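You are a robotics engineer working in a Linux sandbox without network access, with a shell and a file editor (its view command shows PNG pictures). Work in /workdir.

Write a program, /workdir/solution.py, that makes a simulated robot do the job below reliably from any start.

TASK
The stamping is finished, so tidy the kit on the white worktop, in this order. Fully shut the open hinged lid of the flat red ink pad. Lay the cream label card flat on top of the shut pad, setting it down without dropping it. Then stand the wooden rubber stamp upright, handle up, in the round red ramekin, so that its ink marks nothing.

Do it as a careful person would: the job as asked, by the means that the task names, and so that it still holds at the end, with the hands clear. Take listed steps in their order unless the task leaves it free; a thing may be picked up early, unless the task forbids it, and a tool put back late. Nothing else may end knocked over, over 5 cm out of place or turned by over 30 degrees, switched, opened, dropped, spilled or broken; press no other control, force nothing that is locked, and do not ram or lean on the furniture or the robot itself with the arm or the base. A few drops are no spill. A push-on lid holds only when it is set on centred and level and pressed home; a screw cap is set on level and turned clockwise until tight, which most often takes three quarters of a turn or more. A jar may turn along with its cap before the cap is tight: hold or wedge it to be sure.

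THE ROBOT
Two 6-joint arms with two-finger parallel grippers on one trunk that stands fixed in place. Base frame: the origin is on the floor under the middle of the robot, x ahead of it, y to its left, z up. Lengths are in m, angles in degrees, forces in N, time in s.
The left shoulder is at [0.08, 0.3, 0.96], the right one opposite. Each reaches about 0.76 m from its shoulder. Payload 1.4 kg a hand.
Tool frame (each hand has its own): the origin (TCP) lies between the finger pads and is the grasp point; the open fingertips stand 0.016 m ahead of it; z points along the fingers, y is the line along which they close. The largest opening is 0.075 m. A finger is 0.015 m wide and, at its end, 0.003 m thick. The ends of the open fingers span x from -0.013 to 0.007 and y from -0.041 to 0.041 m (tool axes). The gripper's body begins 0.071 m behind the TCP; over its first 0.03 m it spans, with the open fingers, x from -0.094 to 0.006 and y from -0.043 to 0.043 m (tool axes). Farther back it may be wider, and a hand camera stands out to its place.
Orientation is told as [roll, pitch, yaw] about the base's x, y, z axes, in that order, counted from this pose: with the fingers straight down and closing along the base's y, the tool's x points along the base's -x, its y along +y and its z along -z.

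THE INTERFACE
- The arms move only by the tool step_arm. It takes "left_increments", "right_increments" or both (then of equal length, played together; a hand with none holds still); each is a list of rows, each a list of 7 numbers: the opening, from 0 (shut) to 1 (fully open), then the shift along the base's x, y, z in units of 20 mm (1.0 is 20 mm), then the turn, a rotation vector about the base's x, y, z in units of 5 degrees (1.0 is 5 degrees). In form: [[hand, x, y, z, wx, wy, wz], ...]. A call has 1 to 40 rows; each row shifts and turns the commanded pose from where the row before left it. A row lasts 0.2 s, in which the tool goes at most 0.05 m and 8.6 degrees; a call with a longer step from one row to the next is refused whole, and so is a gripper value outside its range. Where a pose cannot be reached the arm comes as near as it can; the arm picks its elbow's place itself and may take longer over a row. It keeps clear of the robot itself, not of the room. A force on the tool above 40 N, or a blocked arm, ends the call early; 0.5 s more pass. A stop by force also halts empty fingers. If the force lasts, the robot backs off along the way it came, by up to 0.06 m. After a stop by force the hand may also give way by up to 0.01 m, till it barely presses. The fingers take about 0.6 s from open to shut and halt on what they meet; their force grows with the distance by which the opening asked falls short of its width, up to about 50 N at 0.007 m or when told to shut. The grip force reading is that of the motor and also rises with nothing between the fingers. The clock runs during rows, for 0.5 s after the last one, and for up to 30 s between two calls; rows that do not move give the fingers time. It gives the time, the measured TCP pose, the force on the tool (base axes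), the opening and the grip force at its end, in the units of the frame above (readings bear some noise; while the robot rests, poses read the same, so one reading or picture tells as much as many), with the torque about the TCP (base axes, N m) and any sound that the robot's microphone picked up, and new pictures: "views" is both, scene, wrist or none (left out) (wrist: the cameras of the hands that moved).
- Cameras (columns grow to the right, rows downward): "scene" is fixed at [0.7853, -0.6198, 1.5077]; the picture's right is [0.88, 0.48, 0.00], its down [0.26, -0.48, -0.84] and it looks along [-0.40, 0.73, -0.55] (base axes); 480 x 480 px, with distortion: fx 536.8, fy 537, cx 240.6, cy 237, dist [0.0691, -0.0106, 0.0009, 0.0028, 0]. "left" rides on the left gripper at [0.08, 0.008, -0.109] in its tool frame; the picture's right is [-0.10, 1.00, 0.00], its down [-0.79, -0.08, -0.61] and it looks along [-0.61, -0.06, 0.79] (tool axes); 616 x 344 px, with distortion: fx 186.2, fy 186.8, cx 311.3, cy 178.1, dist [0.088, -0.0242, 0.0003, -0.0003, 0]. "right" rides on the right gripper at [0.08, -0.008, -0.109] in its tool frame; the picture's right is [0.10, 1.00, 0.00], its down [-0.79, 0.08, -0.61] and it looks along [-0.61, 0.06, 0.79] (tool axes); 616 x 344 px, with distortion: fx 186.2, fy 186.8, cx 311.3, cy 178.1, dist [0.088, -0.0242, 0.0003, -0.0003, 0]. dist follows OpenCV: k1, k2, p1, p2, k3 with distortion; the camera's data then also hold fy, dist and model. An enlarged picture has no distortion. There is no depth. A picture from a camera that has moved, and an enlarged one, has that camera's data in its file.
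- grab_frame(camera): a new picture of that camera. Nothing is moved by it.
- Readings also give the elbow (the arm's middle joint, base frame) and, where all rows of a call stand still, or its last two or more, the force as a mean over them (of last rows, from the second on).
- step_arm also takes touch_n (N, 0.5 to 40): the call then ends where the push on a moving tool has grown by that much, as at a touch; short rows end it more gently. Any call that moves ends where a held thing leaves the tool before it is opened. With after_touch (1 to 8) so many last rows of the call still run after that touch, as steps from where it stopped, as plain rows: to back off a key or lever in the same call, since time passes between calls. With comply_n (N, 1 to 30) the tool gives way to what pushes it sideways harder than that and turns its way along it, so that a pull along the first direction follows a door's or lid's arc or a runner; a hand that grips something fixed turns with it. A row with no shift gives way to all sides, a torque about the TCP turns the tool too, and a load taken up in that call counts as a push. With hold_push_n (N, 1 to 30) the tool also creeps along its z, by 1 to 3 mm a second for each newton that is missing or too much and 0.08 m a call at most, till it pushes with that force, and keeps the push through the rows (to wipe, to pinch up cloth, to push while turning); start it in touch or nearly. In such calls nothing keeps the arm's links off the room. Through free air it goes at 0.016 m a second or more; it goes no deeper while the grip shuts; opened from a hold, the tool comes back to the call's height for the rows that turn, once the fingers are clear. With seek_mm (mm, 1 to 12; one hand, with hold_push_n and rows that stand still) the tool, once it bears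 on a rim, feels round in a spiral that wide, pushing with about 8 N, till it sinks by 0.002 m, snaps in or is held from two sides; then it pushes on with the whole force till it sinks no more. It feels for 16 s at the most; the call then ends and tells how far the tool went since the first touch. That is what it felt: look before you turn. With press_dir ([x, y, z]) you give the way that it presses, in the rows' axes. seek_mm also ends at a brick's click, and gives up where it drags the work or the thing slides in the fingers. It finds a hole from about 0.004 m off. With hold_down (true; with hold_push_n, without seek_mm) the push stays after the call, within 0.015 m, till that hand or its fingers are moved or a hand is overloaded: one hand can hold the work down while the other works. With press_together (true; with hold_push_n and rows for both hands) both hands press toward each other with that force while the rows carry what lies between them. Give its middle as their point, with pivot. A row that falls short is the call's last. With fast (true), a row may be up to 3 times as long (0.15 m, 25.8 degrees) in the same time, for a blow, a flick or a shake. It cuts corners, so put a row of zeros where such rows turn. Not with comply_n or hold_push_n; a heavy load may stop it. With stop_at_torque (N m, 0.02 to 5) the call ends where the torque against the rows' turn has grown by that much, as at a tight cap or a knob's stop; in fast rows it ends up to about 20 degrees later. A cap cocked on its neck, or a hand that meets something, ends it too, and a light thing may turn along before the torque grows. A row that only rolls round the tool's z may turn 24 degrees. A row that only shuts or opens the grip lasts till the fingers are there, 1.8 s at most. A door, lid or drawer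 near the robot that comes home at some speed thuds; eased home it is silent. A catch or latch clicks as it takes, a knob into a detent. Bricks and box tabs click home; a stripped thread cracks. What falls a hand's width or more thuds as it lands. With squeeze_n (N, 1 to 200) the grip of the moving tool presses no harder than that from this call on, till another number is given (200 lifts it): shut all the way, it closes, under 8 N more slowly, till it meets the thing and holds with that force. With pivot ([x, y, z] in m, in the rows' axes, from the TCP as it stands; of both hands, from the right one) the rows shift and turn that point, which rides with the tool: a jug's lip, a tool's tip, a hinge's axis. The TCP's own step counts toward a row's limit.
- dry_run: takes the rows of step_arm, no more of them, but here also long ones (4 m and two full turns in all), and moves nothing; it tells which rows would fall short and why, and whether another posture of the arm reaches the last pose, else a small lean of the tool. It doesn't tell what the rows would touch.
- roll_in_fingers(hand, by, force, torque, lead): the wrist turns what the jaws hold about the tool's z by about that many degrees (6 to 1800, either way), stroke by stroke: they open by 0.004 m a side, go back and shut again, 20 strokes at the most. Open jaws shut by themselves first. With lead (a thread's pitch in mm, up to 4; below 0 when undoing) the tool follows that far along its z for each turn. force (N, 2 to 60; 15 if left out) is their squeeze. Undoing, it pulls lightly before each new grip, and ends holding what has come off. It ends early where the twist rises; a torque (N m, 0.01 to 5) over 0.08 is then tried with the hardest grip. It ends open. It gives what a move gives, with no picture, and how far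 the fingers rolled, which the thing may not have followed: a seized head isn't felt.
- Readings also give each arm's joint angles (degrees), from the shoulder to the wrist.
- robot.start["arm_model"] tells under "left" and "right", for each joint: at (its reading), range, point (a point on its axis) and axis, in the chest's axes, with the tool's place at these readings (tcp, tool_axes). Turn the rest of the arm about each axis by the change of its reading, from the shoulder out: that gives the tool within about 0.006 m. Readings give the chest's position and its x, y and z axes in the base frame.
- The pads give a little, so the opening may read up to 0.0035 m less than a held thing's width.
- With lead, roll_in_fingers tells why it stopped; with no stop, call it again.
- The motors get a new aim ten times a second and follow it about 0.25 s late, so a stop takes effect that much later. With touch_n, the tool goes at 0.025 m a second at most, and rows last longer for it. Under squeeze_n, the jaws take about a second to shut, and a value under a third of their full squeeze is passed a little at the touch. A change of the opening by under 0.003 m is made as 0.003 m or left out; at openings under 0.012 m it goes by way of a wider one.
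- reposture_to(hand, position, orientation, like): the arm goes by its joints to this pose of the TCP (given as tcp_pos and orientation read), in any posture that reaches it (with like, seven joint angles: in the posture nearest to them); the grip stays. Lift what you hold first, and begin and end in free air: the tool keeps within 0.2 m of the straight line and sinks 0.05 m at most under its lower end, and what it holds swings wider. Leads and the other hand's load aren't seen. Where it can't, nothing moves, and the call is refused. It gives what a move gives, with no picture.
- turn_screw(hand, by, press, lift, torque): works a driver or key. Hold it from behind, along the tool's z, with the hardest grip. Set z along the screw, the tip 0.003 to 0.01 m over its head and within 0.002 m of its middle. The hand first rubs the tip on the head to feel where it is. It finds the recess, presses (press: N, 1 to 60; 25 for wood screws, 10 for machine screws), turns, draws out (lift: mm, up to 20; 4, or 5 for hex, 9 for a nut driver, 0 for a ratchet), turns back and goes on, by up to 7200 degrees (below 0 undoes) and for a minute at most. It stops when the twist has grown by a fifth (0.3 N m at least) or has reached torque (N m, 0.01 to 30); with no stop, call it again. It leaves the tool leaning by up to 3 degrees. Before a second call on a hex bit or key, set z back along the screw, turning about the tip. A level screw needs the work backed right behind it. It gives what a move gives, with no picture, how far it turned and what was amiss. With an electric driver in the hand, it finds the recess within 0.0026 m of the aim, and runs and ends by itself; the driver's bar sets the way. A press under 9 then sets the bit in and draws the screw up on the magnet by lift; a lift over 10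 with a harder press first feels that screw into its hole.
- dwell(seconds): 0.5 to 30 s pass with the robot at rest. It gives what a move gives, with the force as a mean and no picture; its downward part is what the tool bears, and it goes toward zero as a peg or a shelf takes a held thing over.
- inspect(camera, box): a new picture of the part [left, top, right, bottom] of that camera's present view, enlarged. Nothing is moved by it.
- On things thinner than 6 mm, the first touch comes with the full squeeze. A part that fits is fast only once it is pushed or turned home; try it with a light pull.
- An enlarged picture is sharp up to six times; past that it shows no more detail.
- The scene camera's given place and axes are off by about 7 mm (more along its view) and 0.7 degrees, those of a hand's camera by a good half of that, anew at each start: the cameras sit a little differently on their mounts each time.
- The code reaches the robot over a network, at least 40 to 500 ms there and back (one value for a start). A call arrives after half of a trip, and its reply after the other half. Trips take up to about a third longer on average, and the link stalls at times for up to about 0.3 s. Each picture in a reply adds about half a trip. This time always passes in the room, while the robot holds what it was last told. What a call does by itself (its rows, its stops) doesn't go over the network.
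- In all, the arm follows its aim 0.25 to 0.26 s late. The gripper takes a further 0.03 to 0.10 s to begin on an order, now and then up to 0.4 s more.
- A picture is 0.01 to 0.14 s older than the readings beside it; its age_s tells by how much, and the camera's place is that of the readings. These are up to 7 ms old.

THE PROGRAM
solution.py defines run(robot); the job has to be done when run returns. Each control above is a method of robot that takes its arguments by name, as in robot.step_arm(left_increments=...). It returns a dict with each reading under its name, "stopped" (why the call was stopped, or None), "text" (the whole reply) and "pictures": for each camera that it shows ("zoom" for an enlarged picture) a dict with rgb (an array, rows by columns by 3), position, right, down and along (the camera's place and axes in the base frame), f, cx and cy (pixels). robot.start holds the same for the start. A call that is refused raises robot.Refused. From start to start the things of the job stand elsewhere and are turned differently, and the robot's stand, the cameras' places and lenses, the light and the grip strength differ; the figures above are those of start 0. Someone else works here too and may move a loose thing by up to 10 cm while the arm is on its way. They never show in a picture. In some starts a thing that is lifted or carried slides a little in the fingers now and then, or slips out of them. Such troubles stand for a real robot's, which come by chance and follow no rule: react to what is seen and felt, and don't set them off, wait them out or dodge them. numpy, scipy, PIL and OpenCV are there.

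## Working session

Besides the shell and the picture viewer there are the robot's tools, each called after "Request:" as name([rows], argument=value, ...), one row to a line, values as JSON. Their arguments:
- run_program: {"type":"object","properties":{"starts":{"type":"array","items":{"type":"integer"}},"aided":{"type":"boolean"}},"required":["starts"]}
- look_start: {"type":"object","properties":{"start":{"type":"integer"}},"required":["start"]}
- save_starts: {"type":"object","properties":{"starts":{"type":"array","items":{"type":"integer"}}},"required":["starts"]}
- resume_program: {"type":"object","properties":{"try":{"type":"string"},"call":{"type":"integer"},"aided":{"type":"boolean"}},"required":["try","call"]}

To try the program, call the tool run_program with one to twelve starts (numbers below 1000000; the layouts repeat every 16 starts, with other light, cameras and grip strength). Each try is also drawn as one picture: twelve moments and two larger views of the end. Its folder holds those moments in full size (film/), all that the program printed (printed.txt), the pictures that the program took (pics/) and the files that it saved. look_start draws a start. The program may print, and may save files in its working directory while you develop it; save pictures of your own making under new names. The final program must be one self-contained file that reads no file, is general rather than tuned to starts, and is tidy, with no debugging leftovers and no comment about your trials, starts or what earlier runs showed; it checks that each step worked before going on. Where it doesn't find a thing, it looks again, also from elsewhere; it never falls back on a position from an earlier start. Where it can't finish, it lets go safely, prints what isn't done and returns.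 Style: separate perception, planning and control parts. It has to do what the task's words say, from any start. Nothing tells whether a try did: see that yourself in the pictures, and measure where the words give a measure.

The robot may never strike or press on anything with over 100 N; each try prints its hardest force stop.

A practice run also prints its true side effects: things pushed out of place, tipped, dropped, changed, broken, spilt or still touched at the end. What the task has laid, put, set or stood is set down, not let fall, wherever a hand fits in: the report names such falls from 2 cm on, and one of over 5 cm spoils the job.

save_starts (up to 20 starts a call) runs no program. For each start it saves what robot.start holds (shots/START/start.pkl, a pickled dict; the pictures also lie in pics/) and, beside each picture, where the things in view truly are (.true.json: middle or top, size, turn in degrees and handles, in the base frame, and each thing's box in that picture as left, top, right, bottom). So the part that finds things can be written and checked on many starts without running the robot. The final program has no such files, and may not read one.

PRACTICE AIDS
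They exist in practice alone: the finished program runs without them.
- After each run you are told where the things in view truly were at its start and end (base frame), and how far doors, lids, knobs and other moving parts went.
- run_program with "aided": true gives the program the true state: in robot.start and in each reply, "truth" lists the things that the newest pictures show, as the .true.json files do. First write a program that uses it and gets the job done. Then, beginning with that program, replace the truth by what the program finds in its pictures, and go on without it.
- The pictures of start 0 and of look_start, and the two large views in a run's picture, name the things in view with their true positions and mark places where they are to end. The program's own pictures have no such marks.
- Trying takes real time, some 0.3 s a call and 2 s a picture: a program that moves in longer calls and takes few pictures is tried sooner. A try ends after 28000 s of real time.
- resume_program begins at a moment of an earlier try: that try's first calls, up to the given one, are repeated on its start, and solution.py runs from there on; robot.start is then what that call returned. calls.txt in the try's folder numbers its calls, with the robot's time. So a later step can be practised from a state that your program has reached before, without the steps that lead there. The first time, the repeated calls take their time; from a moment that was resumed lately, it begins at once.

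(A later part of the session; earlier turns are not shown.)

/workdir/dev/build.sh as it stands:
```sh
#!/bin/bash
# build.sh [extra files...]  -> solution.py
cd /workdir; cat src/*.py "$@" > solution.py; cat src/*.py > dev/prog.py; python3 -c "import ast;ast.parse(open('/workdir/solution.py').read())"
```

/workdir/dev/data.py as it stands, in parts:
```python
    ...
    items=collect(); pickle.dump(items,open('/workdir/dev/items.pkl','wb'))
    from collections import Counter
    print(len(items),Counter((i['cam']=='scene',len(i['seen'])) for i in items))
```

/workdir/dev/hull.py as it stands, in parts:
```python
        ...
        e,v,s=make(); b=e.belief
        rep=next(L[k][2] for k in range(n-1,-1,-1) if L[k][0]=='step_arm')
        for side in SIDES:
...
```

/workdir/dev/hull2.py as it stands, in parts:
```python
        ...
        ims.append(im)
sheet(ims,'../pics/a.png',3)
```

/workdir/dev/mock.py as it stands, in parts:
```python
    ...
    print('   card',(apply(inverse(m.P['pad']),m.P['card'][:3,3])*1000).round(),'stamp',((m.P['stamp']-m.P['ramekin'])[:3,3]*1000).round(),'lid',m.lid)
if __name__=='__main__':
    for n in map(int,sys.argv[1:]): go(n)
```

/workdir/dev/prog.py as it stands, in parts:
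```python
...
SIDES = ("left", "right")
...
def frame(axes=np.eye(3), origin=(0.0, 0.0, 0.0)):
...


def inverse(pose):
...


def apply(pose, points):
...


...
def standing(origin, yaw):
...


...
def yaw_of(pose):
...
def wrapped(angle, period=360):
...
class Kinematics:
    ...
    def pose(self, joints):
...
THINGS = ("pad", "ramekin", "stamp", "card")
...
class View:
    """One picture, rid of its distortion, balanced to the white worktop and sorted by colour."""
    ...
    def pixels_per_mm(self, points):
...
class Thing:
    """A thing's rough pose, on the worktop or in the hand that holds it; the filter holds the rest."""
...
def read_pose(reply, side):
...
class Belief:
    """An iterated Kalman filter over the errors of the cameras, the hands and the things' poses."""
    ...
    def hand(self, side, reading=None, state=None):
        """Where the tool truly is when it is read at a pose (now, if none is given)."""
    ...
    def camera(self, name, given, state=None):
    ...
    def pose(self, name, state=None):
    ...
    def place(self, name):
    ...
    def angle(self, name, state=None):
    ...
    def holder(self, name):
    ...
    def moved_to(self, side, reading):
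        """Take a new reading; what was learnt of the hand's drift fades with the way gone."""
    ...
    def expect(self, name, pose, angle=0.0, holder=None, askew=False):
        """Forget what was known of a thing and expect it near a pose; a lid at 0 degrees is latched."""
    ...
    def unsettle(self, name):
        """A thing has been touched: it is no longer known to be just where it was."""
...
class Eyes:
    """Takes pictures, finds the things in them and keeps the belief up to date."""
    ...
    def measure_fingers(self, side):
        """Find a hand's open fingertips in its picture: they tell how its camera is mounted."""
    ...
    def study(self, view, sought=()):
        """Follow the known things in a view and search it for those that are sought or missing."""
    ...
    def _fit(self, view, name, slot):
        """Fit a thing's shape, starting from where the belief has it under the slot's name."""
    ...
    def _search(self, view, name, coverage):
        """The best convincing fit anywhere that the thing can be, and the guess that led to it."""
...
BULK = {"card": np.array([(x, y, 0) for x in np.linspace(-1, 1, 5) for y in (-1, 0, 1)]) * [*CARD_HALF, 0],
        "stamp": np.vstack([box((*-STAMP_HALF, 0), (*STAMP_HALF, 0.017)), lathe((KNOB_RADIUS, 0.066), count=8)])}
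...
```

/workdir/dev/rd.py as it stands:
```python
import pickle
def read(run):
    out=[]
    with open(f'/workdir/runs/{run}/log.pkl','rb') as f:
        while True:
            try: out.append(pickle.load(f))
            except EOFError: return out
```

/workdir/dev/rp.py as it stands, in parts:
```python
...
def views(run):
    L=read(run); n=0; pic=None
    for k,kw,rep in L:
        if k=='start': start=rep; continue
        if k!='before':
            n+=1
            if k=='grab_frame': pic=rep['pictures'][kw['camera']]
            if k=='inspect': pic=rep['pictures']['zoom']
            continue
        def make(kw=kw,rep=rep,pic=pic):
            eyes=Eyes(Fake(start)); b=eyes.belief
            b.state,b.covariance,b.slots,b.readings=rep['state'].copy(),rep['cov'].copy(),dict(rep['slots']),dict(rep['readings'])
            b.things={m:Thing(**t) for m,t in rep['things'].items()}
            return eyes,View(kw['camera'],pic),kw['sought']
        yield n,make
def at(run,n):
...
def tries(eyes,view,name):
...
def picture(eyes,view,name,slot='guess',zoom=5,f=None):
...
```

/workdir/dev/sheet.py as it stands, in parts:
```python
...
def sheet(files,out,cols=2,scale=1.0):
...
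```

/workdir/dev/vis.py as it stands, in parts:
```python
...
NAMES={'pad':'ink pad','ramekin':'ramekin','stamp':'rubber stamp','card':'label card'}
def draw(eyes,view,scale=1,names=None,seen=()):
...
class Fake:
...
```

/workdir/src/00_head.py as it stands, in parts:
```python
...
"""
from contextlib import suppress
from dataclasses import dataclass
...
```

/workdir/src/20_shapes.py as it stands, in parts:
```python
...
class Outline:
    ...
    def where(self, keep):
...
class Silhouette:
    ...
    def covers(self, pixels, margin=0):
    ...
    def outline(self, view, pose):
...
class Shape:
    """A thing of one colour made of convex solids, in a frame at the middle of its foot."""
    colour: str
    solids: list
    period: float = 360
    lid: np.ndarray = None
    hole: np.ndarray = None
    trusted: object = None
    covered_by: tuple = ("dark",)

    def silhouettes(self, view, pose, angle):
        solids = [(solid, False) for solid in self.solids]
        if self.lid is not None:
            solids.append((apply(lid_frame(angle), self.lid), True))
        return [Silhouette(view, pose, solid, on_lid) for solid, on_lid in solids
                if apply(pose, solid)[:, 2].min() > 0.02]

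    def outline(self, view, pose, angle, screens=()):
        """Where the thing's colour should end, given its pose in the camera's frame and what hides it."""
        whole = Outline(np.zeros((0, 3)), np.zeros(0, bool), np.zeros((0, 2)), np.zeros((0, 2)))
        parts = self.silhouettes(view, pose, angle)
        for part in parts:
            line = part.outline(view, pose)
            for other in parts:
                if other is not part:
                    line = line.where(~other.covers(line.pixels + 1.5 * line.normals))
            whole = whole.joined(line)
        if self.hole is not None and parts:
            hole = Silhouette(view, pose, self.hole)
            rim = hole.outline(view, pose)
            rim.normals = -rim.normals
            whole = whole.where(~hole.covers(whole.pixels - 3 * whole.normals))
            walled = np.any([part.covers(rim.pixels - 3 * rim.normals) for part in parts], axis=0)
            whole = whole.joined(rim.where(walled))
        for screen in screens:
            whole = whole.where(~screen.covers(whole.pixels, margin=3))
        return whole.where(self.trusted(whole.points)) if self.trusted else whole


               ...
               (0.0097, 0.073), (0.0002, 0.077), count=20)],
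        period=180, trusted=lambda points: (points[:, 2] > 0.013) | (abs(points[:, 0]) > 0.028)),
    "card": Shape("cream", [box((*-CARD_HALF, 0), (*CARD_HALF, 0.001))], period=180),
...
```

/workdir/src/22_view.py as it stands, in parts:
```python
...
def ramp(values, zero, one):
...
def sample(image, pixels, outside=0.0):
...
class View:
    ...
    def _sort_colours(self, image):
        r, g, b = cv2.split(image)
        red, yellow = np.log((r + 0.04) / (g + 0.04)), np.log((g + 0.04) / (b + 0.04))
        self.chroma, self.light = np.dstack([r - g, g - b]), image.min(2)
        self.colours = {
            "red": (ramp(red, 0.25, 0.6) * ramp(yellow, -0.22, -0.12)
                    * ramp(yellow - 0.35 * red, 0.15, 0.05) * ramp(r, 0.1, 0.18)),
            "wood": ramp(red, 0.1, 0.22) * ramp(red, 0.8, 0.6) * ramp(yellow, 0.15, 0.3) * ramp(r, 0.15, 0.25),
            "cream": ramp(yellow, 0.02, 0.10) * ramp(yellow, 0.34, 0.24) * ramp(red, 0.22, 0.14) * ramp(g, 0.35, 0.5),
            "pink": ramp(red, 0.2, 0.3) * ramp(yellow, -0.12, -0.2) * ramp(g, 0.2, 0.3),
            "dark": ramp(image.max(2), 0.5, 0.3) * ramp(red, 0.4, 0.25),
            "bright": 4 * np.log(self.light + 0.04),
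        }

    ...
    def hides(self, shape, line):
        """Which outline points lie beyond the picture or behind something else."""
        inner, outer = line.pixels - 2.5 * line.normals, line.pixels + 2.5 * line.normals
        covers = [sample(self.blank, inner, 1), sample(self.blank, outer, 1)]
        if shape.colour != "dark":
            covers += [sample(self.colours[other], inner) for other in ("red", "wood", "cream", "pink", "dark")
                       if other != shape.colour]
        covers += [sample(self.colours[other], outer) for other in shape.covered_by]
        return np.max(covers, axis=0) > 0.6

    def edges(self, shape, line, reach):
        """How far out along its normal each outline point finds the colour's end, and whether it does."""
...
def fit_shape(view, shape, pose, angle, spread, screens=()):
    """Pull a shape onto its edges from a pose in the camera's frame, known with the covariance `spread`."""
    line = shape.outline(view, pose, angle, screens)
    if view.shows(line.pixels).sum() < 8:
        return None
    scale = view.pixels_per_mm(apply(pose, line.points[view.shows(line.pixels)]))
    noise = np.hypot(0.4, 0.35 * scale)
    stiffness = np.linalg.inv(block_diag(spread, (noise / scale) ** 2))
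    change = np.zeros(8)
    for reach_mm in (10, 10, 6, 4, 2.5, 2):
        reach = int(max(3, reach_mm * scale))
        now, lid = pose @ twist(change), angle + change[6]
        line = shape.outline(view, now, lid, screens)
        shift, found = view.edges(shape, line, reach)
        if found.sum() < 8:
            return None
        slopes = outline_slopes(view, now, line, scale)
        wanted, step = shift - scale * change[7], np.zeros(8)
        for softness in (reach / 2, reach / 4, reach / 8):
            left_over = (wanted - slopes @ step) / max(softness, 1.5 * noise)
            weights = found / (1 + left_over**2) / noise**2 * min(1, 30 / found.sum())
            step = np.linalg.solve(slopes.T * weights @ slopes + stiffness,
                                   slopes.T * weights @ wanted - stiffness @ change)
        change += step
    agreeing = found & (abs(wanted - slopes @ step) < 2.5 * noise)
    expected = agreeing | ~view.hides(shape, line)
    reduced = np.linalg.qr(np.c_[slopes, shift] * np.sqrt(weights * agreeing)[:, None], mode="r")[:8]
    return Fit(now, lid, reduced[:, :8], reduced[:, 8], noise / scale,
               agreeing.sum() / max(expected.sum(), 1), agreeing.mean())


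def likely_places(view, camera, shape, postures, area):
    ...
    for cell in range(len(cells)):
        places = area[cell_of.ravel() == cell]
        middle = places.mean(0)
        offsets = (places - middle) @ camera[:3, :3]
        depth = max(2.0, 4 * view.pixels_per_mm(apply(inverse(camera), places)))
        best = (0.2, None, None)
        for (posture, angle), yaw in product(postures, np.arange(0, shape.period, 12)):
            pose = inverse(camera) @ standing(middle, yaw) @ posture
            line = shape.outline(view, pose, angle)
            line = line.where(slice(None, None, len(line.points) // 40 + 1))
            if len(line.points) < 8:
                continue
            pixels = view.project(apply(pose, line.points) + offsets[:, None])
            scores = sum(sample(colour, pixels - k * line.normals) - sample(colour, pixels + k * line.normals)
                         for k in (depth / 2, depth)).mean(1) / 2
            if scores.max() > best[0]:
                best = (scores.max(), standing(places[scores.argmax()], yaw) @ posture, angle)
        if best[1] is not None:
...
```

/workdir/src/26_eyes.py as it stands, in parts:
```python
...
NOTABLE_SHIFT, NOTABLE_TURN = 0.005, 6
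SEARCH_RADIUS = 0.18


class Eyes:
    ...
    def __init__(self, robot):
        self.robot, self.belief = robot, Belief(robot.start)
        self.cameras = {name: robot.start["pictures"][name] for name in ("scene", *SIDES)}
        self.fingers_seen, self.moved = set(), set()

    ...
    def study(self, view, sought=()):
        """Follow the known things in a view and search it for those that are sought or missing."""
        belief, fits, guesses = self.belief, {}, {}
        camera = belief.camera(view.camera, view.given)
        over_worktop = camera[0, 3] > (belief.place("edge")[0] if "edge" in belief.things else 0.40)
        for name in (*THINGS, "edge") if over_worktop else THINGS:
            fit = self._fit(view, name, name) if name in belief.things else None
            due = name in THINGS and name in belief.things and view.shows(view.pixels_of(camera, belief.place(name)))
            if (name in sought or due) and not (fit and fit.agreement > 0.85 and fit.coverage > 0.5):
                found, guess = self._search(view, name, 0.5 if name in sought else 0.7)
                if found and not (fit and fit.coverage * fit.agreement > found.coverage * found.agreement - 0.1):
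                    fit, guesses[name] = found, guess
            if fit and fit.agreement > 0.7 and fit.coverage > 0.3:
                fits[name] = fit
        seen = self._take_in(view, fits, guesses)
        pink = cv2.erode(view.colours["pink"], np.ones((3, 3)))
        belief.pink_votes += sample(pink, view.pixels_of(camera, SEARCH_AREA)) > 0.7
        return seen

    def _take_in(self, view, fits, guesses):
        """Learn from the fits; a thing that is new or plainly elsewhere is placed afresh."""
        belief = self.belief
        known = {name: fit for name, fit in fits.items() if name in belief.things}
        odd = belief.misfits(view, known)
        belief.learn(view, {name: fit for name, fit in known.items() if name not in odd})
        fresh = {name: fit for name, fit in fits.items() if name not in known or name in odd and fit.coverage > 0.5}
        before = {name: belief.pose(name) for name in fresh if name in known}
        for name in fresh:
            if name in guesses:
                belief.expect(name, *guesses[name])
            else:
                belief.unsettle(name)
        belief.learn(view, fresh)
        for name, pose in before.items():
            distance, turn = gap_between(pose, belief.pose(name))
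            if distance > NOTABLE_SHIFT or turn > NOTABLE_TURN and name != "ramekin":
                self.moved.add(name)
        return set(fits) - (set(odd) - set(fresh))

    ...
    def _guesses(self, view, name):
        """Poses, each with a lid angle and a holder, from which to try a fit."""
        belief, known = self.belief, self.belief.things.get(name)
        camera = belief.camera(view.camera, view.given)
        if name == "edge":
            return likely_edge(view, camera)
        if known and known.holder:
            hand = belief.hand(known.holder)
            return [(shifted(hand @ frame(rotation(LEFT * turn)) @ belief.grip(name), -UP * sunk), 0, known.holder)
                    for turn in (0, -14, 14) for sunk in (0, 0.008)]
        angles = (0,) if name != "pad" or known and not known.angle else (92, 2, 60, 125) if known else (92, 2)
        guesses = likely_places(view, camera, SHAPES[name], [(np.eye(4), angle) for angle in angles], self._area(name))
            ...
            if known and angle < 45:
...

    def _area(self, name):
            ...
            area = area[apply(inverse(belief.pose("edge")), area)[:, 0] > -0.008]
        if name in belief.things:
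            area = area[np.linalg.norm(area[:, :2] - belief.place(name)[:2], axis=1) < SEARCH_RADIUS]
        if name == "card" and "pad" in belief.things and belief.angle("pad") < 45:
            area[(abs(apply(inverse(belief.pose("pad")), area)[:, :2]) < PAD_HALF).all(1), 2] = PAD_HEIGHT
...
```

View /workdir/pics/a.png

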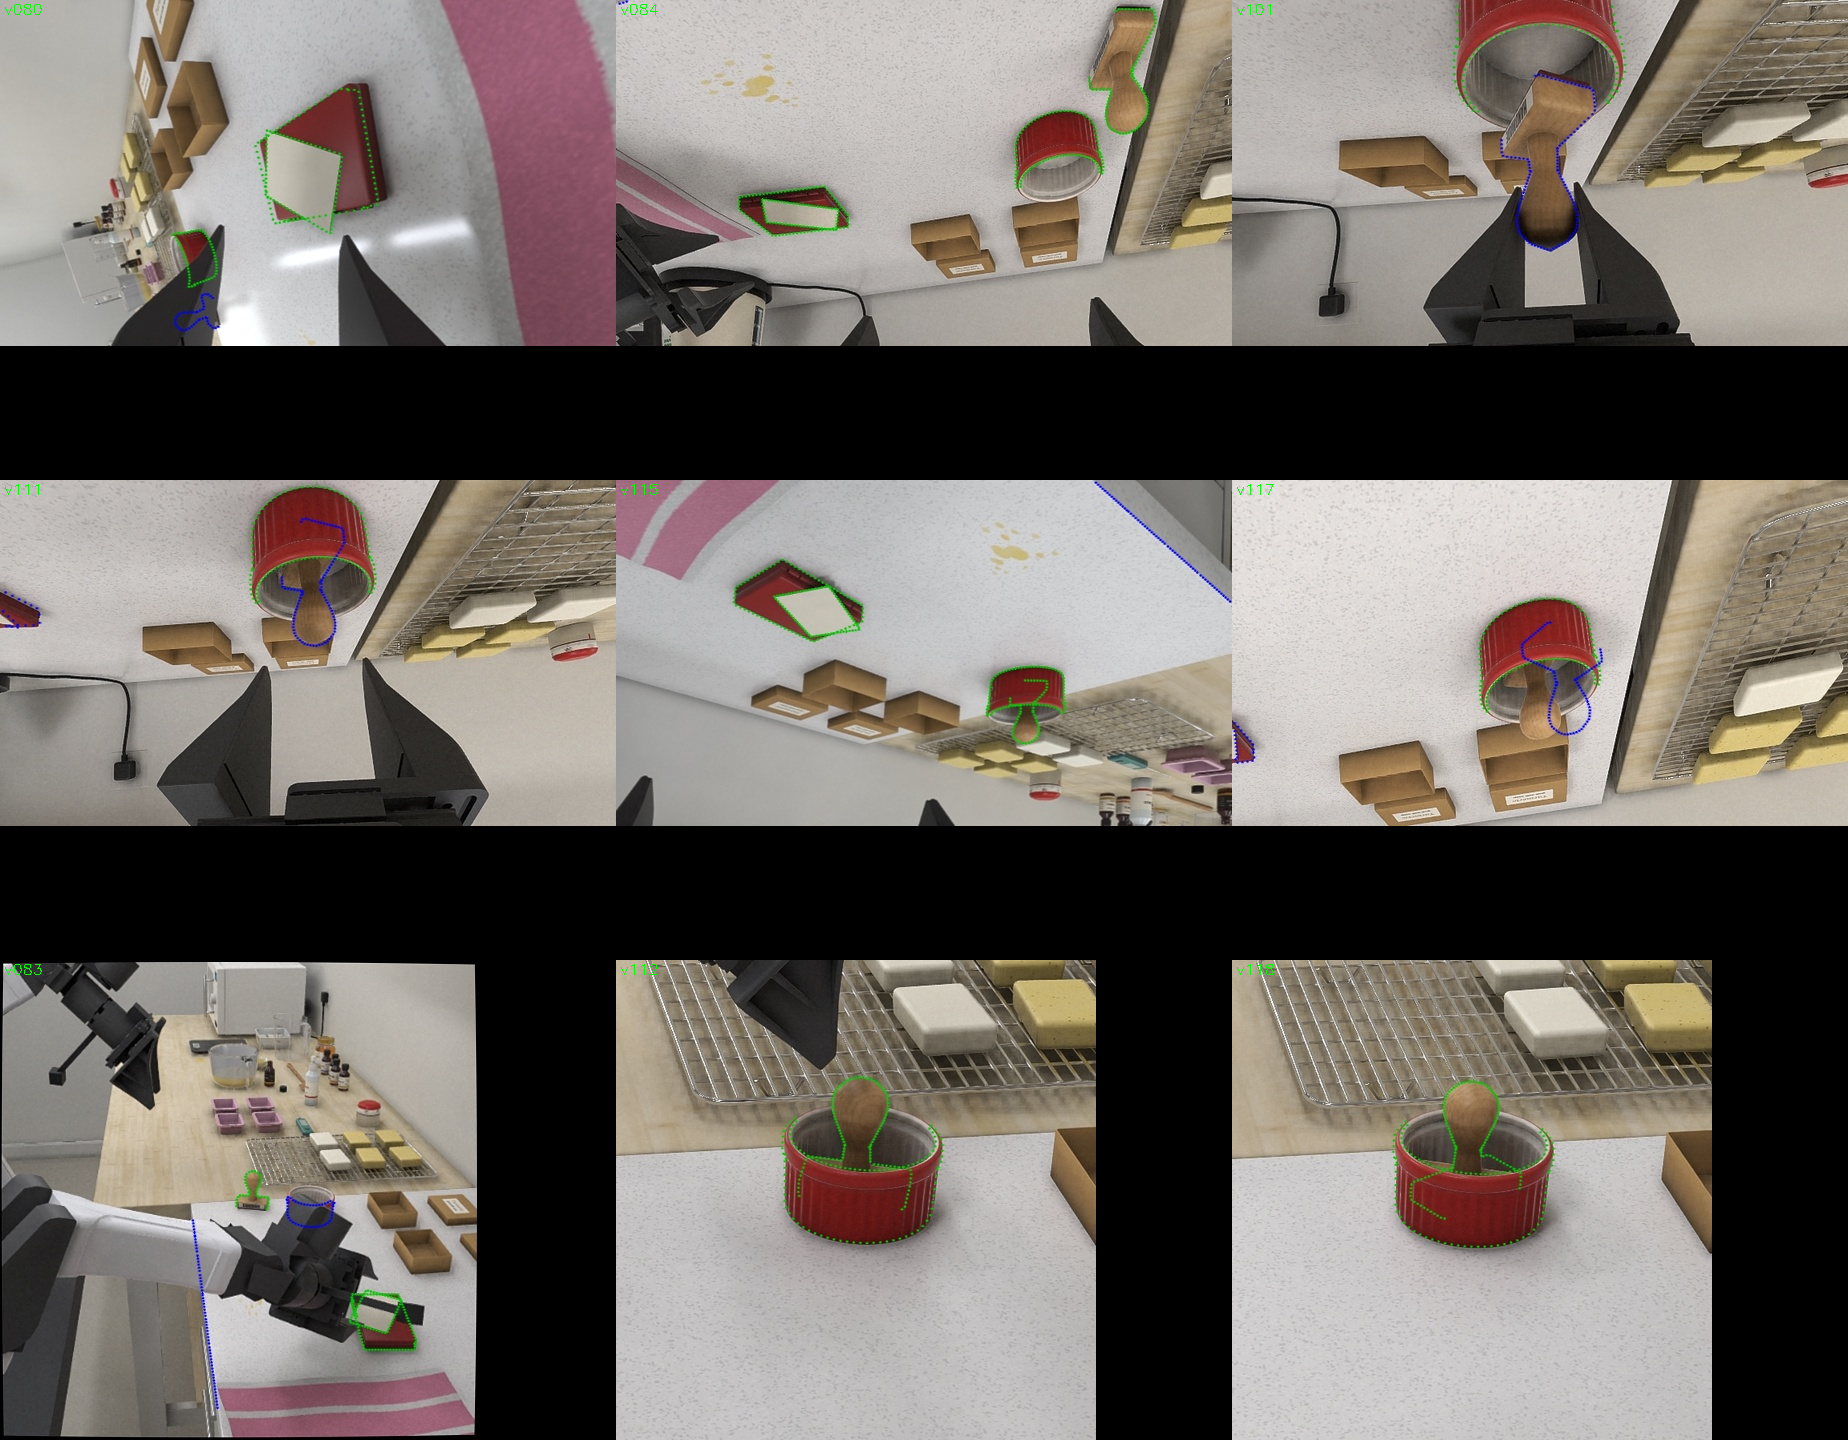

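```bash
cd /workdir/dev && cat > creep.py <<'E'
from rp import *
import glob
for d in sorted(sum([glob.glob(f'/workdir/runs/{p}*') for p in sys.argv[1:]],[])):
    try: L=read(d.split('/')[-1])
    except Exception as ex: print(d,ex); continue
    T={}; rows=[]
    for e in L:
        rep=e[-1]
        if not isinstance(rep,dict) or 'truth' not in rep or 'time_s' not in rep: continue
        N={t['name']:t for t in rep['truth']}; T.update(N)
        if 'label card' in N and 'ink pad' in T:
            c,p=T['label card'],T['ink pad']
            if abs(c['centre'][2]-.9285)<.0015 and c['tilt']<1:
                P=standing((*p['centre'][:2],0),p['yaw']); C=inverse(P)@standing((*c['centre'][:2],0),c['yaw'])
                over=(abs(apply(C,BULK['card'])[:,:2])-(0.0545,.0365)).max(0)*1000
                rows.append((rep['time_s'],*(C[:2,3]*1000),wrapped(yaw_of(C),180),*over,*(np.array(p['centre'][:2])*1000)))
    print(d.split('/')[-1]); last=-99
    for r in rows:
        if r[0]-last>7 or r is rows[-1]: print('   t%.0f card in pad (%.1f,%.1f) yaw %.0f over(%.0f,%.0f) pad(%.0f,%.0f)'%r); last=r[0]
E
python3 creep.py 009 010 012
```

```text
009_start5
   t158 card in pad (37.8,0.3) yaw -4 over(28,-6) pad(539,163)
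   t167 card in pad (38.2,2.5) yaw -4 over(28,-4) pad(539,163)
   t174 card in pad (37.4,3.1) yaw -4 over(27,-3) pad(539,163)
   t182 card in pad (38.0,3.9) yaw -4 over(28,-2) pad(539,163)
   t191 card in pad (38.0,3.9) yaw -4 over(28,-2) pad(539,163)
   t200 card in pad (38.0,3.9) yaw -4 over(28,-2) pad(539,163)
   t210 card in pad (38.0,3.9) yaw -4 over(28,-2) pad(539,163)
   t213 card in pad (38.0,3.9) yaw -4 over(28,-2) pad(539,163)
009_start7
   t118 card in pad (-24.3,-9.2) yaw 7 over(15,5) pad(547,27)
   t127 card in pad (-24.0,1.8) yaw 7 over(15,-2) pad(547,27)
   t137 card in pad (-24.8,6.9) yaw 6 over(15,2) pad(547,27)
   t147 card in pad (-24.7,7.9) yaw 6 over(15,3) pad(547,27)
   t154 card in pad (-23.7,8.8) yaw 6 over(14,4) pad(544,11)
   t165 card in pad (-22.7,8.8) yaw 7 over(14,5) pad(544,11)
   t175 card in pad (-22.7,8.8) yaw 7 over(14,5) pad(544,11)
   t182 card in pad (-23.7,8.8) yaw 7 over(15,5) pad(546,9)
   t190 card in pad (-21.7,8.8) yaw 7 over(13,5) pad(542,-7)
   t200 card in pad (-21.7,8.8) yaw 7 over(13,5) pad(542,-7)
   t209 card in pad (-21.7,8.8) yaw 7 over(13,5) pad(542,-7)
   t217 card in pad (-21.6,10.8) yaw 7 over(13,7) pad(536,-25)
   t229 card in pad (-20.7,9.7) yaw 7 over(12,6) pad(536,-25)
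   t236 card in pad (-20.7,9.7) yaw 7 over(12,6) pad(536,-25)
   t243 card in pad (-20.6,10.7) yaw 7 over(12,7) pad(538,-23)
   t252 card in pad (-18.3,10.3) yaw 7 over(9,6) pad(527,-36)
   t259 card in pad (-18.3,10.3) yaw 7 over(9,6) pad(527,-36)
   t268 card in pad (-14.9,11.6) yaw 7 over(6,8) pad(518,-47)
   t277 card in pad (-14.9,11.6) yaw 7 over(6,8) pad(518,-47)
   t285 card in pad (-12.6,10.9) yaw 7 over(4,7) pad(511,-52)
   t293 card in pad (-12.6,10.9) yaw 7 over(4,7) pad(511,-52)
   t301 card in pad (-11.4,10.1) yaw 7 over(2,6) pad(507,-56)
   t311 card in pad (-10.4,10.0) yaw 7 over(1,6) pad(506,-57)
   t319 card in pad (-10.4,9.2) yaw 8 over(2,6) pad(502,-63)
   t327 card in pad (-10.4,9.2) yaw 8 over(2,6) pad(502,-63)
   t335 card in pad (-10.1,10.3) yaw 8 over(1,7) pad(498,-67)
   t344 card in pad (-9.1,10.1) yaw 8 over(1,7) pad(497,-67)
   t352 card in pad (-8.2,9.1) yaw 8 over(-0,6) pad(493,-71)
   t366 card in pad (-8.2,9.1) yaw 8 over(-0,6) pad(493,-71)
   t374 card in pad (-8.2,9.1) yaw 8 over(-0,6) pad(493,-71)
   t382 card in pad (-8.2,9.1) yaw 8 over(-0,6) pad(493,-71)
   t390 card in pad (-8.2,9.1) yaw 8 over(-0,6) pad(493,-72)
   t399 card in pad (-7.8,10.2) yaw 8 over(-1,7) pad(490,-77)
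   t406 card in pad (-7.8,10.2) yaw 8 over(-1,7) pad(490,-77)
   t414 card in pad (-6.8,9.9) yaw 9 over(-1,7) pad(491,-83)
   t424 card in pad (-6.8,9.9) yaw 9 over(-1,7) pad(491,-83)
   t437 card in pad (-6.8,9.9) yaw 9 over(-1,7) pad(491,-83)
   t447 card in pad (-6.8,9.9) yaw 9 over(-1,7) pad(491,-83)
   t456 card in pad (-6.8,9.9) yaw 9 over(-1,7) pad(491,-83)
   t466 card in pad (-6.8,9.9) yaw 9 over(-1,7) pad(491,-83)
   t474 card in pad (-6.8,9.9) yaw 9 over(-1,7) pad(491,-83)
   t484 card in pad (-6.8,9.9) yaw 9 over(-1,7) pad(491,-83)
   t493 card in pad (-6.8,9.9) yaw 9 over(-1,7) pad(491,-83)
   t503 card in pad (-6.8,9.9) yaw 9 over(-1,7) pad(491,-83)
   t512 card in pad (-6.8,9.9) yaw 9 over(-1,7) pad(491,-83)
   t522 card in pad (-6.8,9.9) yaw 9 over(-1,7) pad(491,-83)
   t530 card in pad (-6.8,9.9) yaw 9 over(-1,7) pad(491,-83)
   t540 card in pad (-6.8,9.9) yaw 9 over(-1,7) pad(491,-83)
   t549 card in pad (-6.8,9.9) yaw 9 over(-1,7) pad(491,-83)
   t557 card in pad (-7.8,10.2) yaw 8 over(-1,7) pad(492,-83)
   t570 card in pad (-5.9,8.8) yaw 8 over(-3,5) pad(489,-84)
   t578 card in pad (-5.9,8.8) yaw 8 over(-3,5) pad(489,-84)
010_start14
010_start2
010_start8
012_start10
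012_start2
012_start4
   t118 card in pad (10.3,-1.8) yaw -31 over(6,11) pad(638,18)
   t125 card in pad (10.3,6.3) yaw -27 over(6,14) pad(633,15)
   t132 card in pad (10.9,9.4) yaw -26 over(7,16) pad(633,15)
   t140 card in pad (11.7,11.5) yaw -24 over(7,17) pad(633,15)
   t148 card in pad (11.6,12.5) yaw -24 over(7,18) pad(633,15)
   t156 card in pad (11.4,13.5) yaw -23 over(7,19) pad(633,15)
   t164 card in pad (12.3,14.6) yaw -22 over(8,20) pad(633,15)
   t174 card in pad (12.2,15.6) yaw -22 over(7,21) pad(633,15)
   t176 card in pad (12.2,15.6) yaw -22 over(7,21) pad(633,15)
012_start9
   t131 card in pad (-8.9,7.0) yaw 23 over(4,12) pad(512,112)
   t140 card in pad (-9.4,10.9) yaw 21 over(4,15) pad(512,112)
```

```bash
cd /workdir/dev
cat > ev.py <<'E'
# replay all logged views of runs through the current perception; job-level expect() events are taken from the log
from rp import *
import multiprocessing as mp, glob, os
def replay(run,verbose=False,save=None):
    L=read(run); n=0; T={}; out=[]; stats=[]; miss=0; want=0; t0=time.time()
    for i,(k,kw,rep) in enumerate(L):
        if k=='start': eyes=Eyes(Fake(rep)); b=eyes.belief; T={t['name']:t for t in rep.get('truth',[])}; continue
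        if k!='before':
            n+=1
            for t in rep.get('truth',[]): T[t['name']]=t
            if k=='step_arm':
                for s in SIDES: b.moved_to(s,read_pose(rep,s))
            if k=='grab_frame': pic=rep['pictures'][kw['camera']]; eyes.cameras[kw['camera']]=pic
            if k=='inspect':
                pic=rep['pictures']['zoom']
                if i+1>=len(L) or L[i+1][0]!='before':
                    eyes._enlarged=lambda *a,v=View(kw['camera'],pic):v; eyes.measure_fingers(kw['camera'])
            continue
        old=Belief(L[0][2]); old.state,old.covariance,old.slots,old.readings=rep['state'],rep['cov'],rep['slots'],rep['readings']; old.things={m:Thing(**t) for m,t in rep['things'].items()}
        for m in THINGS:
            if m in old.things:
                s=old.slots[m]; th=old.things[m]
                if not old.state[s].any():
                    if th.holder and b.holder(m)==th.holder: b.unsettle(m)
                    elif th.holder: b.expect(m,b.hand(th.holder)@th.pose,th.angle,th.holder)
                    else: b.expect(m,th.pose,th.angle,None,th.askew)
        v=View(kw['camera'],pic); eyes.moved.clear(); seen=eyes.study(v,kw['sought'])
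        if save and n in save: cv2.imwrite(f'/workdir/pics/e_{run}_{n}.png',draw(eyes,v,seen=seen))
        line=f"v{n:03d} {v.camera[:2]} saw {''.join(m[0] if m in seen else '-' for m in (*THINGS,'edge'))} want {''.join(m[0] for m in kw['sought'])} mv {''.join(m[0] for m in eyes.moved)}"; bad=False
        if len(kw['sought'])<5: want+=len(kw['sought']); miss+=len(set(kw['sought'])-seen)
        for m in THINGS:
            if m in b.things and NAMES[m] in T:
                t=T[NAMES[m]]; e=(b.place(m)[:2]-t['centre'][:2])*1000
                line+=f" {m[:2]}({e[0]:.0f},{e[1]:.0f})"
                if m in seen and n>12:
                    stats.append(np.hypot(*e)); bad|=np.hypot(*e)>6
        if 'pad' in b.things: line+=f" lid{b.angle('pad'):.0f}"
        if verbose or bad or eyes.moved or n==13: out.append('   '+line)
    return f"{run}: mean err {np.mean(stats):.1f} p90 {np.percentile(stats,90):.1f} missed {miss}/{want} {time.time()-t0:.0f}s\n"+'\n'.join(out)
if __name__=='__main__':
    a=[x for x in sys.argv[1:] if x[0]!='-']; runs=sorted(os.path.basename(d) for p in a for d in glob.glob(f'/workdir/runs/{p}*'))
    save=[int(x[2:]) for x in sys.argv if x.startswith('-s')]
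    cv2.setNumThreads(1)
    with mp.Pool(2) as P:
        for r in P.starmap(replay,[(r,'-v' in sys.argv,save) for r in runs]): print(r.split('\n')[0] if '-q' in sys.argv else r)
E
export OMP_NUM_THREADS=1 OPENBLAS_NUM_THREADS=1; time python3 ev.py 012
```

```text
012_start10: mean err 3.3 p90 4.3 missed 0/0 7s
   v009 ri saw p-s-- want prsce mv p pa(8,8) ra(111,-247) st(-0,-5) ca(-0,-5) lid61
   v011 le saw prsc- want prsce mv p pa(-9,-17) ra(114,-245) st(-0,-4) ca(-1,-4) lid102
   v013 le saw --sce want prsce mv  pa(-10,-16) ra(113,-244) st(-2,-3) ca(-2,-3) lid102
   v014 sc saw p-sce want  mv p pa(-3,-5) ra(113,-244) st(-2,-3) ca(-2,-3) lid94
012_start2: mean err 3.1 p90 4.1 missed 0/0 10s
   v013 le saw ---ce want prsce mv  pa(170,140) ra(3,-4) st(3,-3) ca(-1,3) lid-8
012_start4: mean err 2.7 p90 4.7 missed 6/41 18s
   v013 le saw p--c- want prsce mv  pa(2,-1) ra(1,1) st(2,2) ca(1,-0) lid92
   v071 ri saw prsc- want p mv  pa(1,-1) ra(-1,-2) st(-1,-1) ca(-1,-9) lid-0
   v080 ri saw pr-c- want cp mv p pa(-3,-1) ra(-1,-2) st(-1,-1) ca(-2,-9) lid-0
   v082 ri saw pr-c- want cp mv  pa(-2,-1) ra(-1,-2) st(-1,-1) ca(-1,-9) lid-0
   v083 sc saw p-sc- want  mv c pa(-2,-2) ra(-1,-2) st(-1,-1) ca(-1,-2) lid-0
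   v114 sc saw prsc- want  mv c pa(-4,-1) ra(-5,-1) st(-4,-1) ca(-3,-1) lid-0
   v115 ri saw prsc- want  mv s pa(-4,-1) ra(-4,-1) st(11,22) ca(-3,-1) lid-0
   v118 sc saw -rs-- want sr mv s pa(-4,-1) ra(-5,-2) st(-0,13) ca(-4,-1) lid-0
   v121 sc saw -rs-- want sr mv  pa(-4,-1) ra(-5,-2) st(-0,13) ca(-3,-1) lid-0
012_start9: mean err 2.8 p90 4.6 missed 1/18 16s
   v013 le saw p-sce want prsce mv  pa(4,-0) ra(6,1) st(5,1) ca(2,-1) lid93
   v072 le saw p--c- want c mv p pa(7,-8) ra(1,-1) st(0,0) ca(-1,-3) lid-0
   v083 sc saw pr-c- want cp mv p pa(-1,-2) ra(1,-1) st(3,-8) ca(-1,-2) lid-0
   v087 le saw prsc- want  mv s pa(2,-5) ra(0,-1) st(1,-0) ca(-1,-1) lid-0
real	0m26.589s
user	0m50.553s
sys	0m0.297s
```

```bash
cd /workdir && python3 - <<'E'
import re
def sub(f,a,b,cnt=1):
    s=open(f).read(); assert s.count(a)>=1,(f,a); open(f,'w').write(s.replace(a,b,cnt))
f='src/20_shapes.py'
sub(f,'''    covered_by: tuple = ("dark",)
''','''    covered_by: tuple = ("dark",)
    lost_against: tuple = ()
''')
sub(f,'''    def outline(self, view, pose, angle, screens=()):
        """Where the thing's colour should end, given its pose in the camera's frame and what hides it."""''','''    def outline(self, view, pose, angle):
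        """Where the thing's colour should end, given its pose in the camera's frame."""''')
sub(f,'''        for screen in screens:
            whole = whole.where(~screen.covers(whole.pixels, margin=3))
''','')
sub(f,'''        period=180, trusted=lambda points: (points[:, 2] > 0.013) | (abs(points[:, 0]) > 0.028)),''','''        period=180, trusted=lambda points: (points[:, 2] > 0.013) | (abs(points[:, 0]) > 0.028),
        lost_against=("wood",)),''')
f='src/22_view.py'
sub(f,'''        self.colours = {
            "red": (ramp(red, 0.25, 0.6) * ramp(yellow, -0.22, -0.12)
                    * ramp(yellow - 0.35 * red, 0.15, 0.05) * ramp(r, 0.1, 0.18)),
''','''        paint = (ramp(red, 0.25, 0.6) * ramp(yellow, -0.22, -0.12)
                 * ramp(yellow - 0.35 * red, 0.15, 0.05) * ramp(r, 0.1, 0.18))
        self.colours = {
            "red": cv2.morphologyEx(paint, cv2.MORPH_CLOSE, np.ones((5, 5))),
            "sheen": ramp(red, 0.1, 0.16) * ramp(red, 0.5, 0.4) * ramp(abs(yellow), 0.1, 0.06),
''')
sub(f,'''for other in ("red", "wood", "cream", "pink", "dark")
                       if other != shape.colour]
        covers += [sample(self.colours[other], outer) for other in shape.covered_by]''','''for other in self.colours
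                       if other not in (shape.colour, "bright")]
        covers += [sample(self.colours[other], outer) for other in shape.covered_by + shape.lost_against]''')
sub(f,'''    line = shape.outline(view, pose, angle, screens)
    if view.shows''','''    line = shape.outline(view, pose, angle)
    if view.shows''')
sub(f,'''        line = shape.outline(view, now, lid, screens)
        shift, found = view.edges(shape, line, reach)
''','''        line = shape.outline(view, now, lid)
        screened = np.any([screen.covers(line.pixels, margin=3) for screen in screens], axis=0)
        shift, found = view.edges(shape, line, reach)
        found &= ~screened
''')
sub(f,"expected = agreeing | ~view.hides(shape, line)","expected = agreeing | ~(screened | view.hides(shape, line))")
f='src/26_eyes.py'
sub(f,"self.fingers_seen, self.moved = set(), set()","self.fingers_seen, self.moved, self.sightings = set(), set(), Counter()")
sub(f,'''        seen = self._take_in(view, fits, guesses)
''','''        seen = self._take_in(view, fits, guesses)
        self.sightings.update(seen)
''')
sub(f,'''        fresh = {name: fit for name, fit in fits.items() if name not in known or name in odd and fit.coverage > 0.5}
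''','''        fresh = {name: fit for name, fit in fits.items()
                 if name not in known or name in odd and (name in guesses or fit.coverage * fit.agreement > 0.55)}
''')
sub(f,'''            if name in guesses:
                belief.expect(name, *guesses[name])
''','''            if name in guesses:
                belief.expect(name, *guesses[name])
                self.sightings[name] = 0
''')
sub(f,'''(92, 2, 60, 125) if known else (92, 2)''','''(92, 2, 60, 125) if known else (92,)''')
sub(f,'''        if name in belief.things:
            area = area[np.linalg.norm(area[:, :2] - belief.place(name)[:2], axis=1) < SEARCH_RADIUS]
''','''        if self.sightings[name] >= SURE_SIGHTINGS:
            area = area[np.linalg.norm(area[:, :2] - belief.place(name)[:2], axis=1) < SEARCH_RADIUS]
''')
sub(f,"SEARCH_RADIUS = 0.18\n","SEARCH_RADIUS = 0.18\nSURE_SIGHTINGS = 2\n")
sub('src/00_head.py',"from contextlib","from collections import Counter\nfrom contextlib")
E
dev/build.sh dev/hook.py; cd dev; export OMP_NUM_THREADS=1 OPENBLAS_NUM_THREADS=1; time python3 ev.py 012
```

```text
012_start10: mean err 2.5 p90 3.9 missed 0/0 4s
   v013 le saw p-sce want prsce mv  pa(-2,-3) ra(-3,-2) st(-2,-2) ca(-1,-2) lid94
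012_start2: mean err 4.4 p90 5.7 missed 0/0 7s
   v013 le saw p--ce want prsce mv p pa(4,5) ra(4,-0) st(4,2) ca(3,1) lid-2
012_start4: mean err 2.1 p90 4.4 missed 2/41 21s
   v013 le saw p--c- want prsce mv  pa(2,-1) ra(1,0) st(2,2) ca(1,-0) lid92
   v071 ri saw prsc- want p mv  pa(-0,-2) ra(-1,-2) st(-0,-1) ca(-2,-6) lid-0
   v084 le saw -rsc- want  mv c pa(2,-0) ra(-1,-2) st(-0,-1) ca(-2,-2) lid-0
   v114 sc saw prsc- want  mv c pa(-4,-2) ra(-4,-2) st(-2,-2) ca(-3,-2) lid0
012_start9: mean err 2.6 p90 4.4 missed 1/18 14s
   v013 le saw p-sce want prsce mv  pa(4,-0) ra(6,1) st(5,1) ca(2,-1) lid93
   v083 sc saw pr-c- want cp mv p pa(0,-1) ra(1,-1) st(4,-8) ca(-0,-2) lid-0
   v087 le saw -rsc- want  mv s pa(0,-1) ra(1,-1) st(1,-0) ca(-1,-1) lid-0
real	0m25.050s
user	0m45.480s
sys	0m0.327s
```

```bash
cd /workdir/dev && export OMP_NUM_THREADS=1 OPENBLAS_NUM_THREADS=1; python3 - <<'E'
import ev
from rp import *
st=Eyes.study; ims=[]
def spy(self,v,s=()):
    spy.n+=1
    if spy.n==5:
        f=self._fit(v,'pad','pad'); print('tracked',f and (f.angle,f.agreement,f.coverage)); ims.extend(picture(self,v,'pad','pad'))
        tries(self,v,'pad'); f,g=self._search(v,'pad',.5); ims.extend(picture(self,v,'pad',f=f))
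    return st(self,v,s)
spy.n=0; Eyes.study=spy
print(ev.replay('012_start2',True)); sheet(ims,'../pics/a.png',4)
E
```

```text
tracked (np.float64(92.07544419163725), np.float64(0.5792682926829268), np.float64(0.5491329479768786))
  guess [424. 152.   0.] y108 a2 -> [424. 145.  -7.] y107 t2 a-2 agr 0.79 cov 0.79 misfit []
  guess [400. 160.   0.] y24 a2 -> [401. 161.   4.] y18 t2 a2 agr 0.73 cov 0.69 misfit []
  guess [392. 136.   0.] y108 a60 -> [393. 136.   2.] y107 t1 a62 agr 0.52 cov 0.46 misfit []
  guess [396. 172.   0.] y24 a2 -> [400. 161.   4.] y18 t2 a2 agr 0.73 cov 0.69 misfit []
012_start2: mean err 4.4 p90 5.7 missed 0/0 9s
   v007 sc saw prs-e want prsce mv  pa(10,-10) ra(10,-12) st(11,-14) lid92
   v008 le saw prs-- want prsce mv  pa(5,-3) ra(5,-5) st(6,-4) lid92
   v009 ri saw prs-- want prsce mv  pa(4,-2) ra(5,-3) st(5,-2) lid92
   v011 le saw prs-- want prsce mv  pa(3,-2) ra(3,-3) st(3,-2) lid92
   v013 le saw p--ce want prsce mv p pa(4,5) ra(4,-0) st(4,2) ca(3,1) lid-2
   v014 sc saw prsce want  mv  pa(4,2) ra(5,-0) st(5,2) ca(3,0) lid92
   v015 ri saw prsc- want  mv  pa(4,1) ra(4,-1) st(5,1) ca(3,-0) lid92
```

View /workdir/pics/a.png

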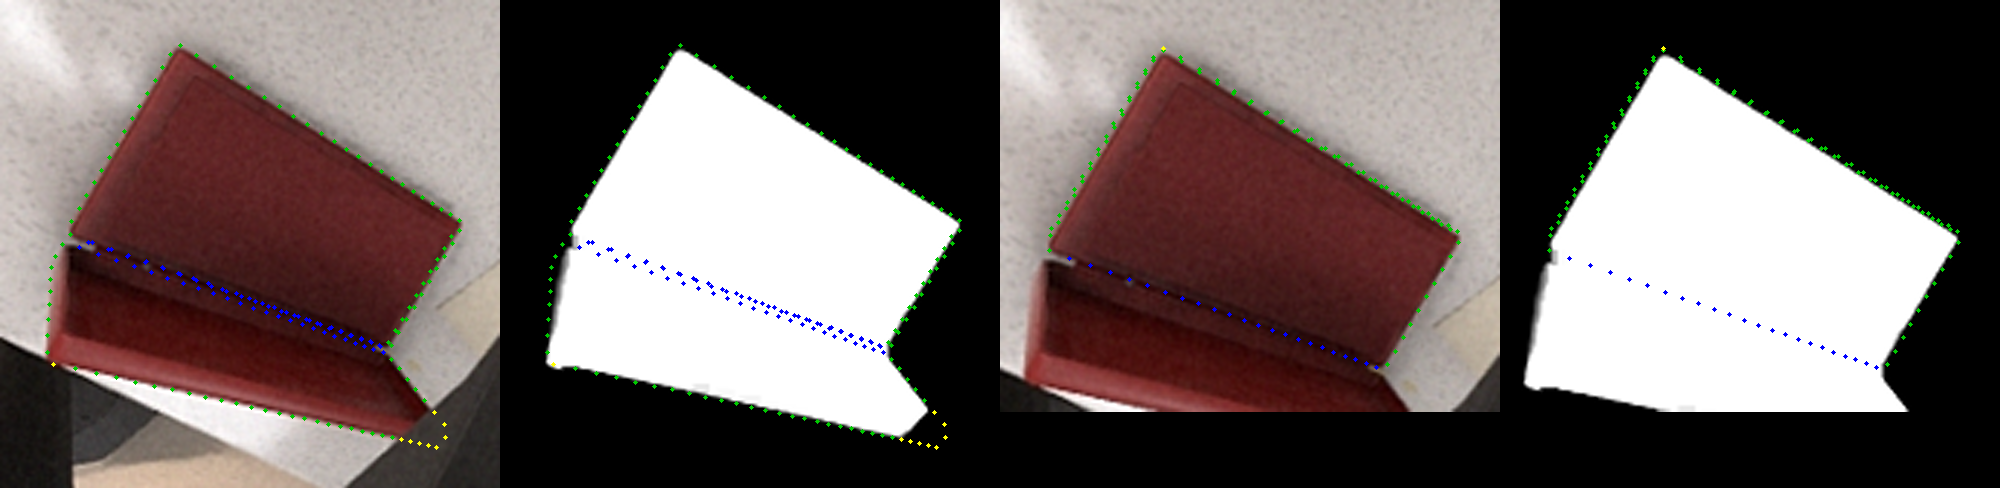

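```bash
cd /workdir && cat > dev/sub.py <<'E'
def sub(f,a,b,cnt=1):
    f='/workdir/src/'+f if '/' not in f else f
    s=open(f).read(); assert s.count(a)>=1,(f,a); open(f,'w').write(s.replace(a,b,cnt))
E
cd dev && python3 - <<'E'
from sub import sub
sub('20_shapes.py','''        for part in parts:
            line = part.outline(view, pose)
            for other in parts:
                if other is not part:
                    line = line.where(~other.covers(line.pixels + 1.5 * line.normals))
''','''        least_gap = 2 + 3 * view.pixels_per_mm(pose[None, :3, 3])
        for part in parts:
            line = part.outline(view, pose)
            for other, gap in product(parts, (0.1, least_gap)):
                if other is not part:
                    line = line.where(~other.covers(line.pixels + gap * line.normals))
''')
E
./build.sh dev/hook.py; export OMP_NUM_THREADS=1 OPENBLAS_NUM_THREADS=1; python3 ev.py 012; cat > q1.py <<'E'
import ev
from rp import *
import glob,os
rec=[]; ims=[]
st=Eyes.study
def spy(self,v,s=()):
    seen=st(self,v,s)
    for m in THINGS:
        if m in self.belief.things:
            f=self._fit(v,m,m)
            if f and f.coverage>.3:
                rec.append((m,f.agreement,f.coverage))
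                if f.agreement<.8 and len(ims)<24:
                    im=picture(self,v,m,m)[0]; im=cv2.resize(im,None,fx=.6,fy=.6); cv2.putText(im,f'{m} {f.agreement:.2f} {f.coverage:.2f}',(2,14),0,.5,(0,255,0)); ims.append(im)
    return seen
Eyes.study=spy
for p in sys.argv[1:]:
    for d in sorted(glob.glob(f'/workdir/runs/{p}*')): ev.replay(os.path.basename(d))
for m in THINGS:
    a=np.array([r[1:] for r in rec if r[0]==m]); print(m,len(a),'agr',np.percentile(a[:,0],[5,15,50]).round(2),'cov',np.percentile(a[:,1],[5,15,50]).round(2))
sheet(ims,'../pics/a.png',6)
E
python3 q1.py 012
```

```text
012_start10: mean err 2.9 p90 4.5 missed 0/0 4s
   v013 le saw p-sce want prsce mv  pa(-3,-4) ra(-3,-1) st(-2,-2) ca(-2,-2) lid95
012_start2: mean err 3.7 p90 4.9 missed 0/0 5s
   v013 le saw p--ce want prsce mv  pa(4,1) ra(4,-1) st(5,0) ca(2,0) lid92
012_start4: mean err 2.9 p90 4.5 missed 2/41 22s
   v013 le saw p--c- want prsce mv  pa(2,-2) ra(1,-1) st(1,-1) ca(1,-1) lid93
   v071 ri saw prsc- want p mv  pa(-0,-3) ra(-0,-3) st(0,-3) ca(-1,-7) lid-0
   v084 le saw prsc- want  mv c pa(-2,-3) ra(-1,-4) st(0,-3) ca(-2,-4) lid-0
   v111 le saw -rs-- want sr mv  pa(-3,-2) ra(-3,-3) st(-15,-3) ca(4,-5) lid-0
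   v114 sc saw prsc- want  mv c pa(-3,-3) ra(-3,-3) st(-2,-2) ca(-2,-3) lid0
012_start9: mean err 2.8 p90 4.8 missed 1/18 17s
   v013 le saw p-sce want prsce mv  pa(4,0) ra(6,1) st(5,2) ca(1,-1) lid93
   v083 sc saw pr-c- want cp mv p pa(-0,-1) ra(1,-0) st(4,-7) ca(-0,-1) lid-0
   v087 le saw -rsc- want  mv s pa(0,-1) ra(2,-0) st(1,0) ca(-0,-1) lid-0
pad 82 agr [0.81 0.86 0.96] cov [0.45 0.65 0.85]
ramekin 76 agr [0.92 0.94 0.98] cov [0.47 0.6  0.85]
stamp 73 agr [0.84 0.9  0.96] cov [0.38 0.44 0.86]
card 70 agr [0.75 0.82 0.95] cov [0.5  0.72 0.91]
```

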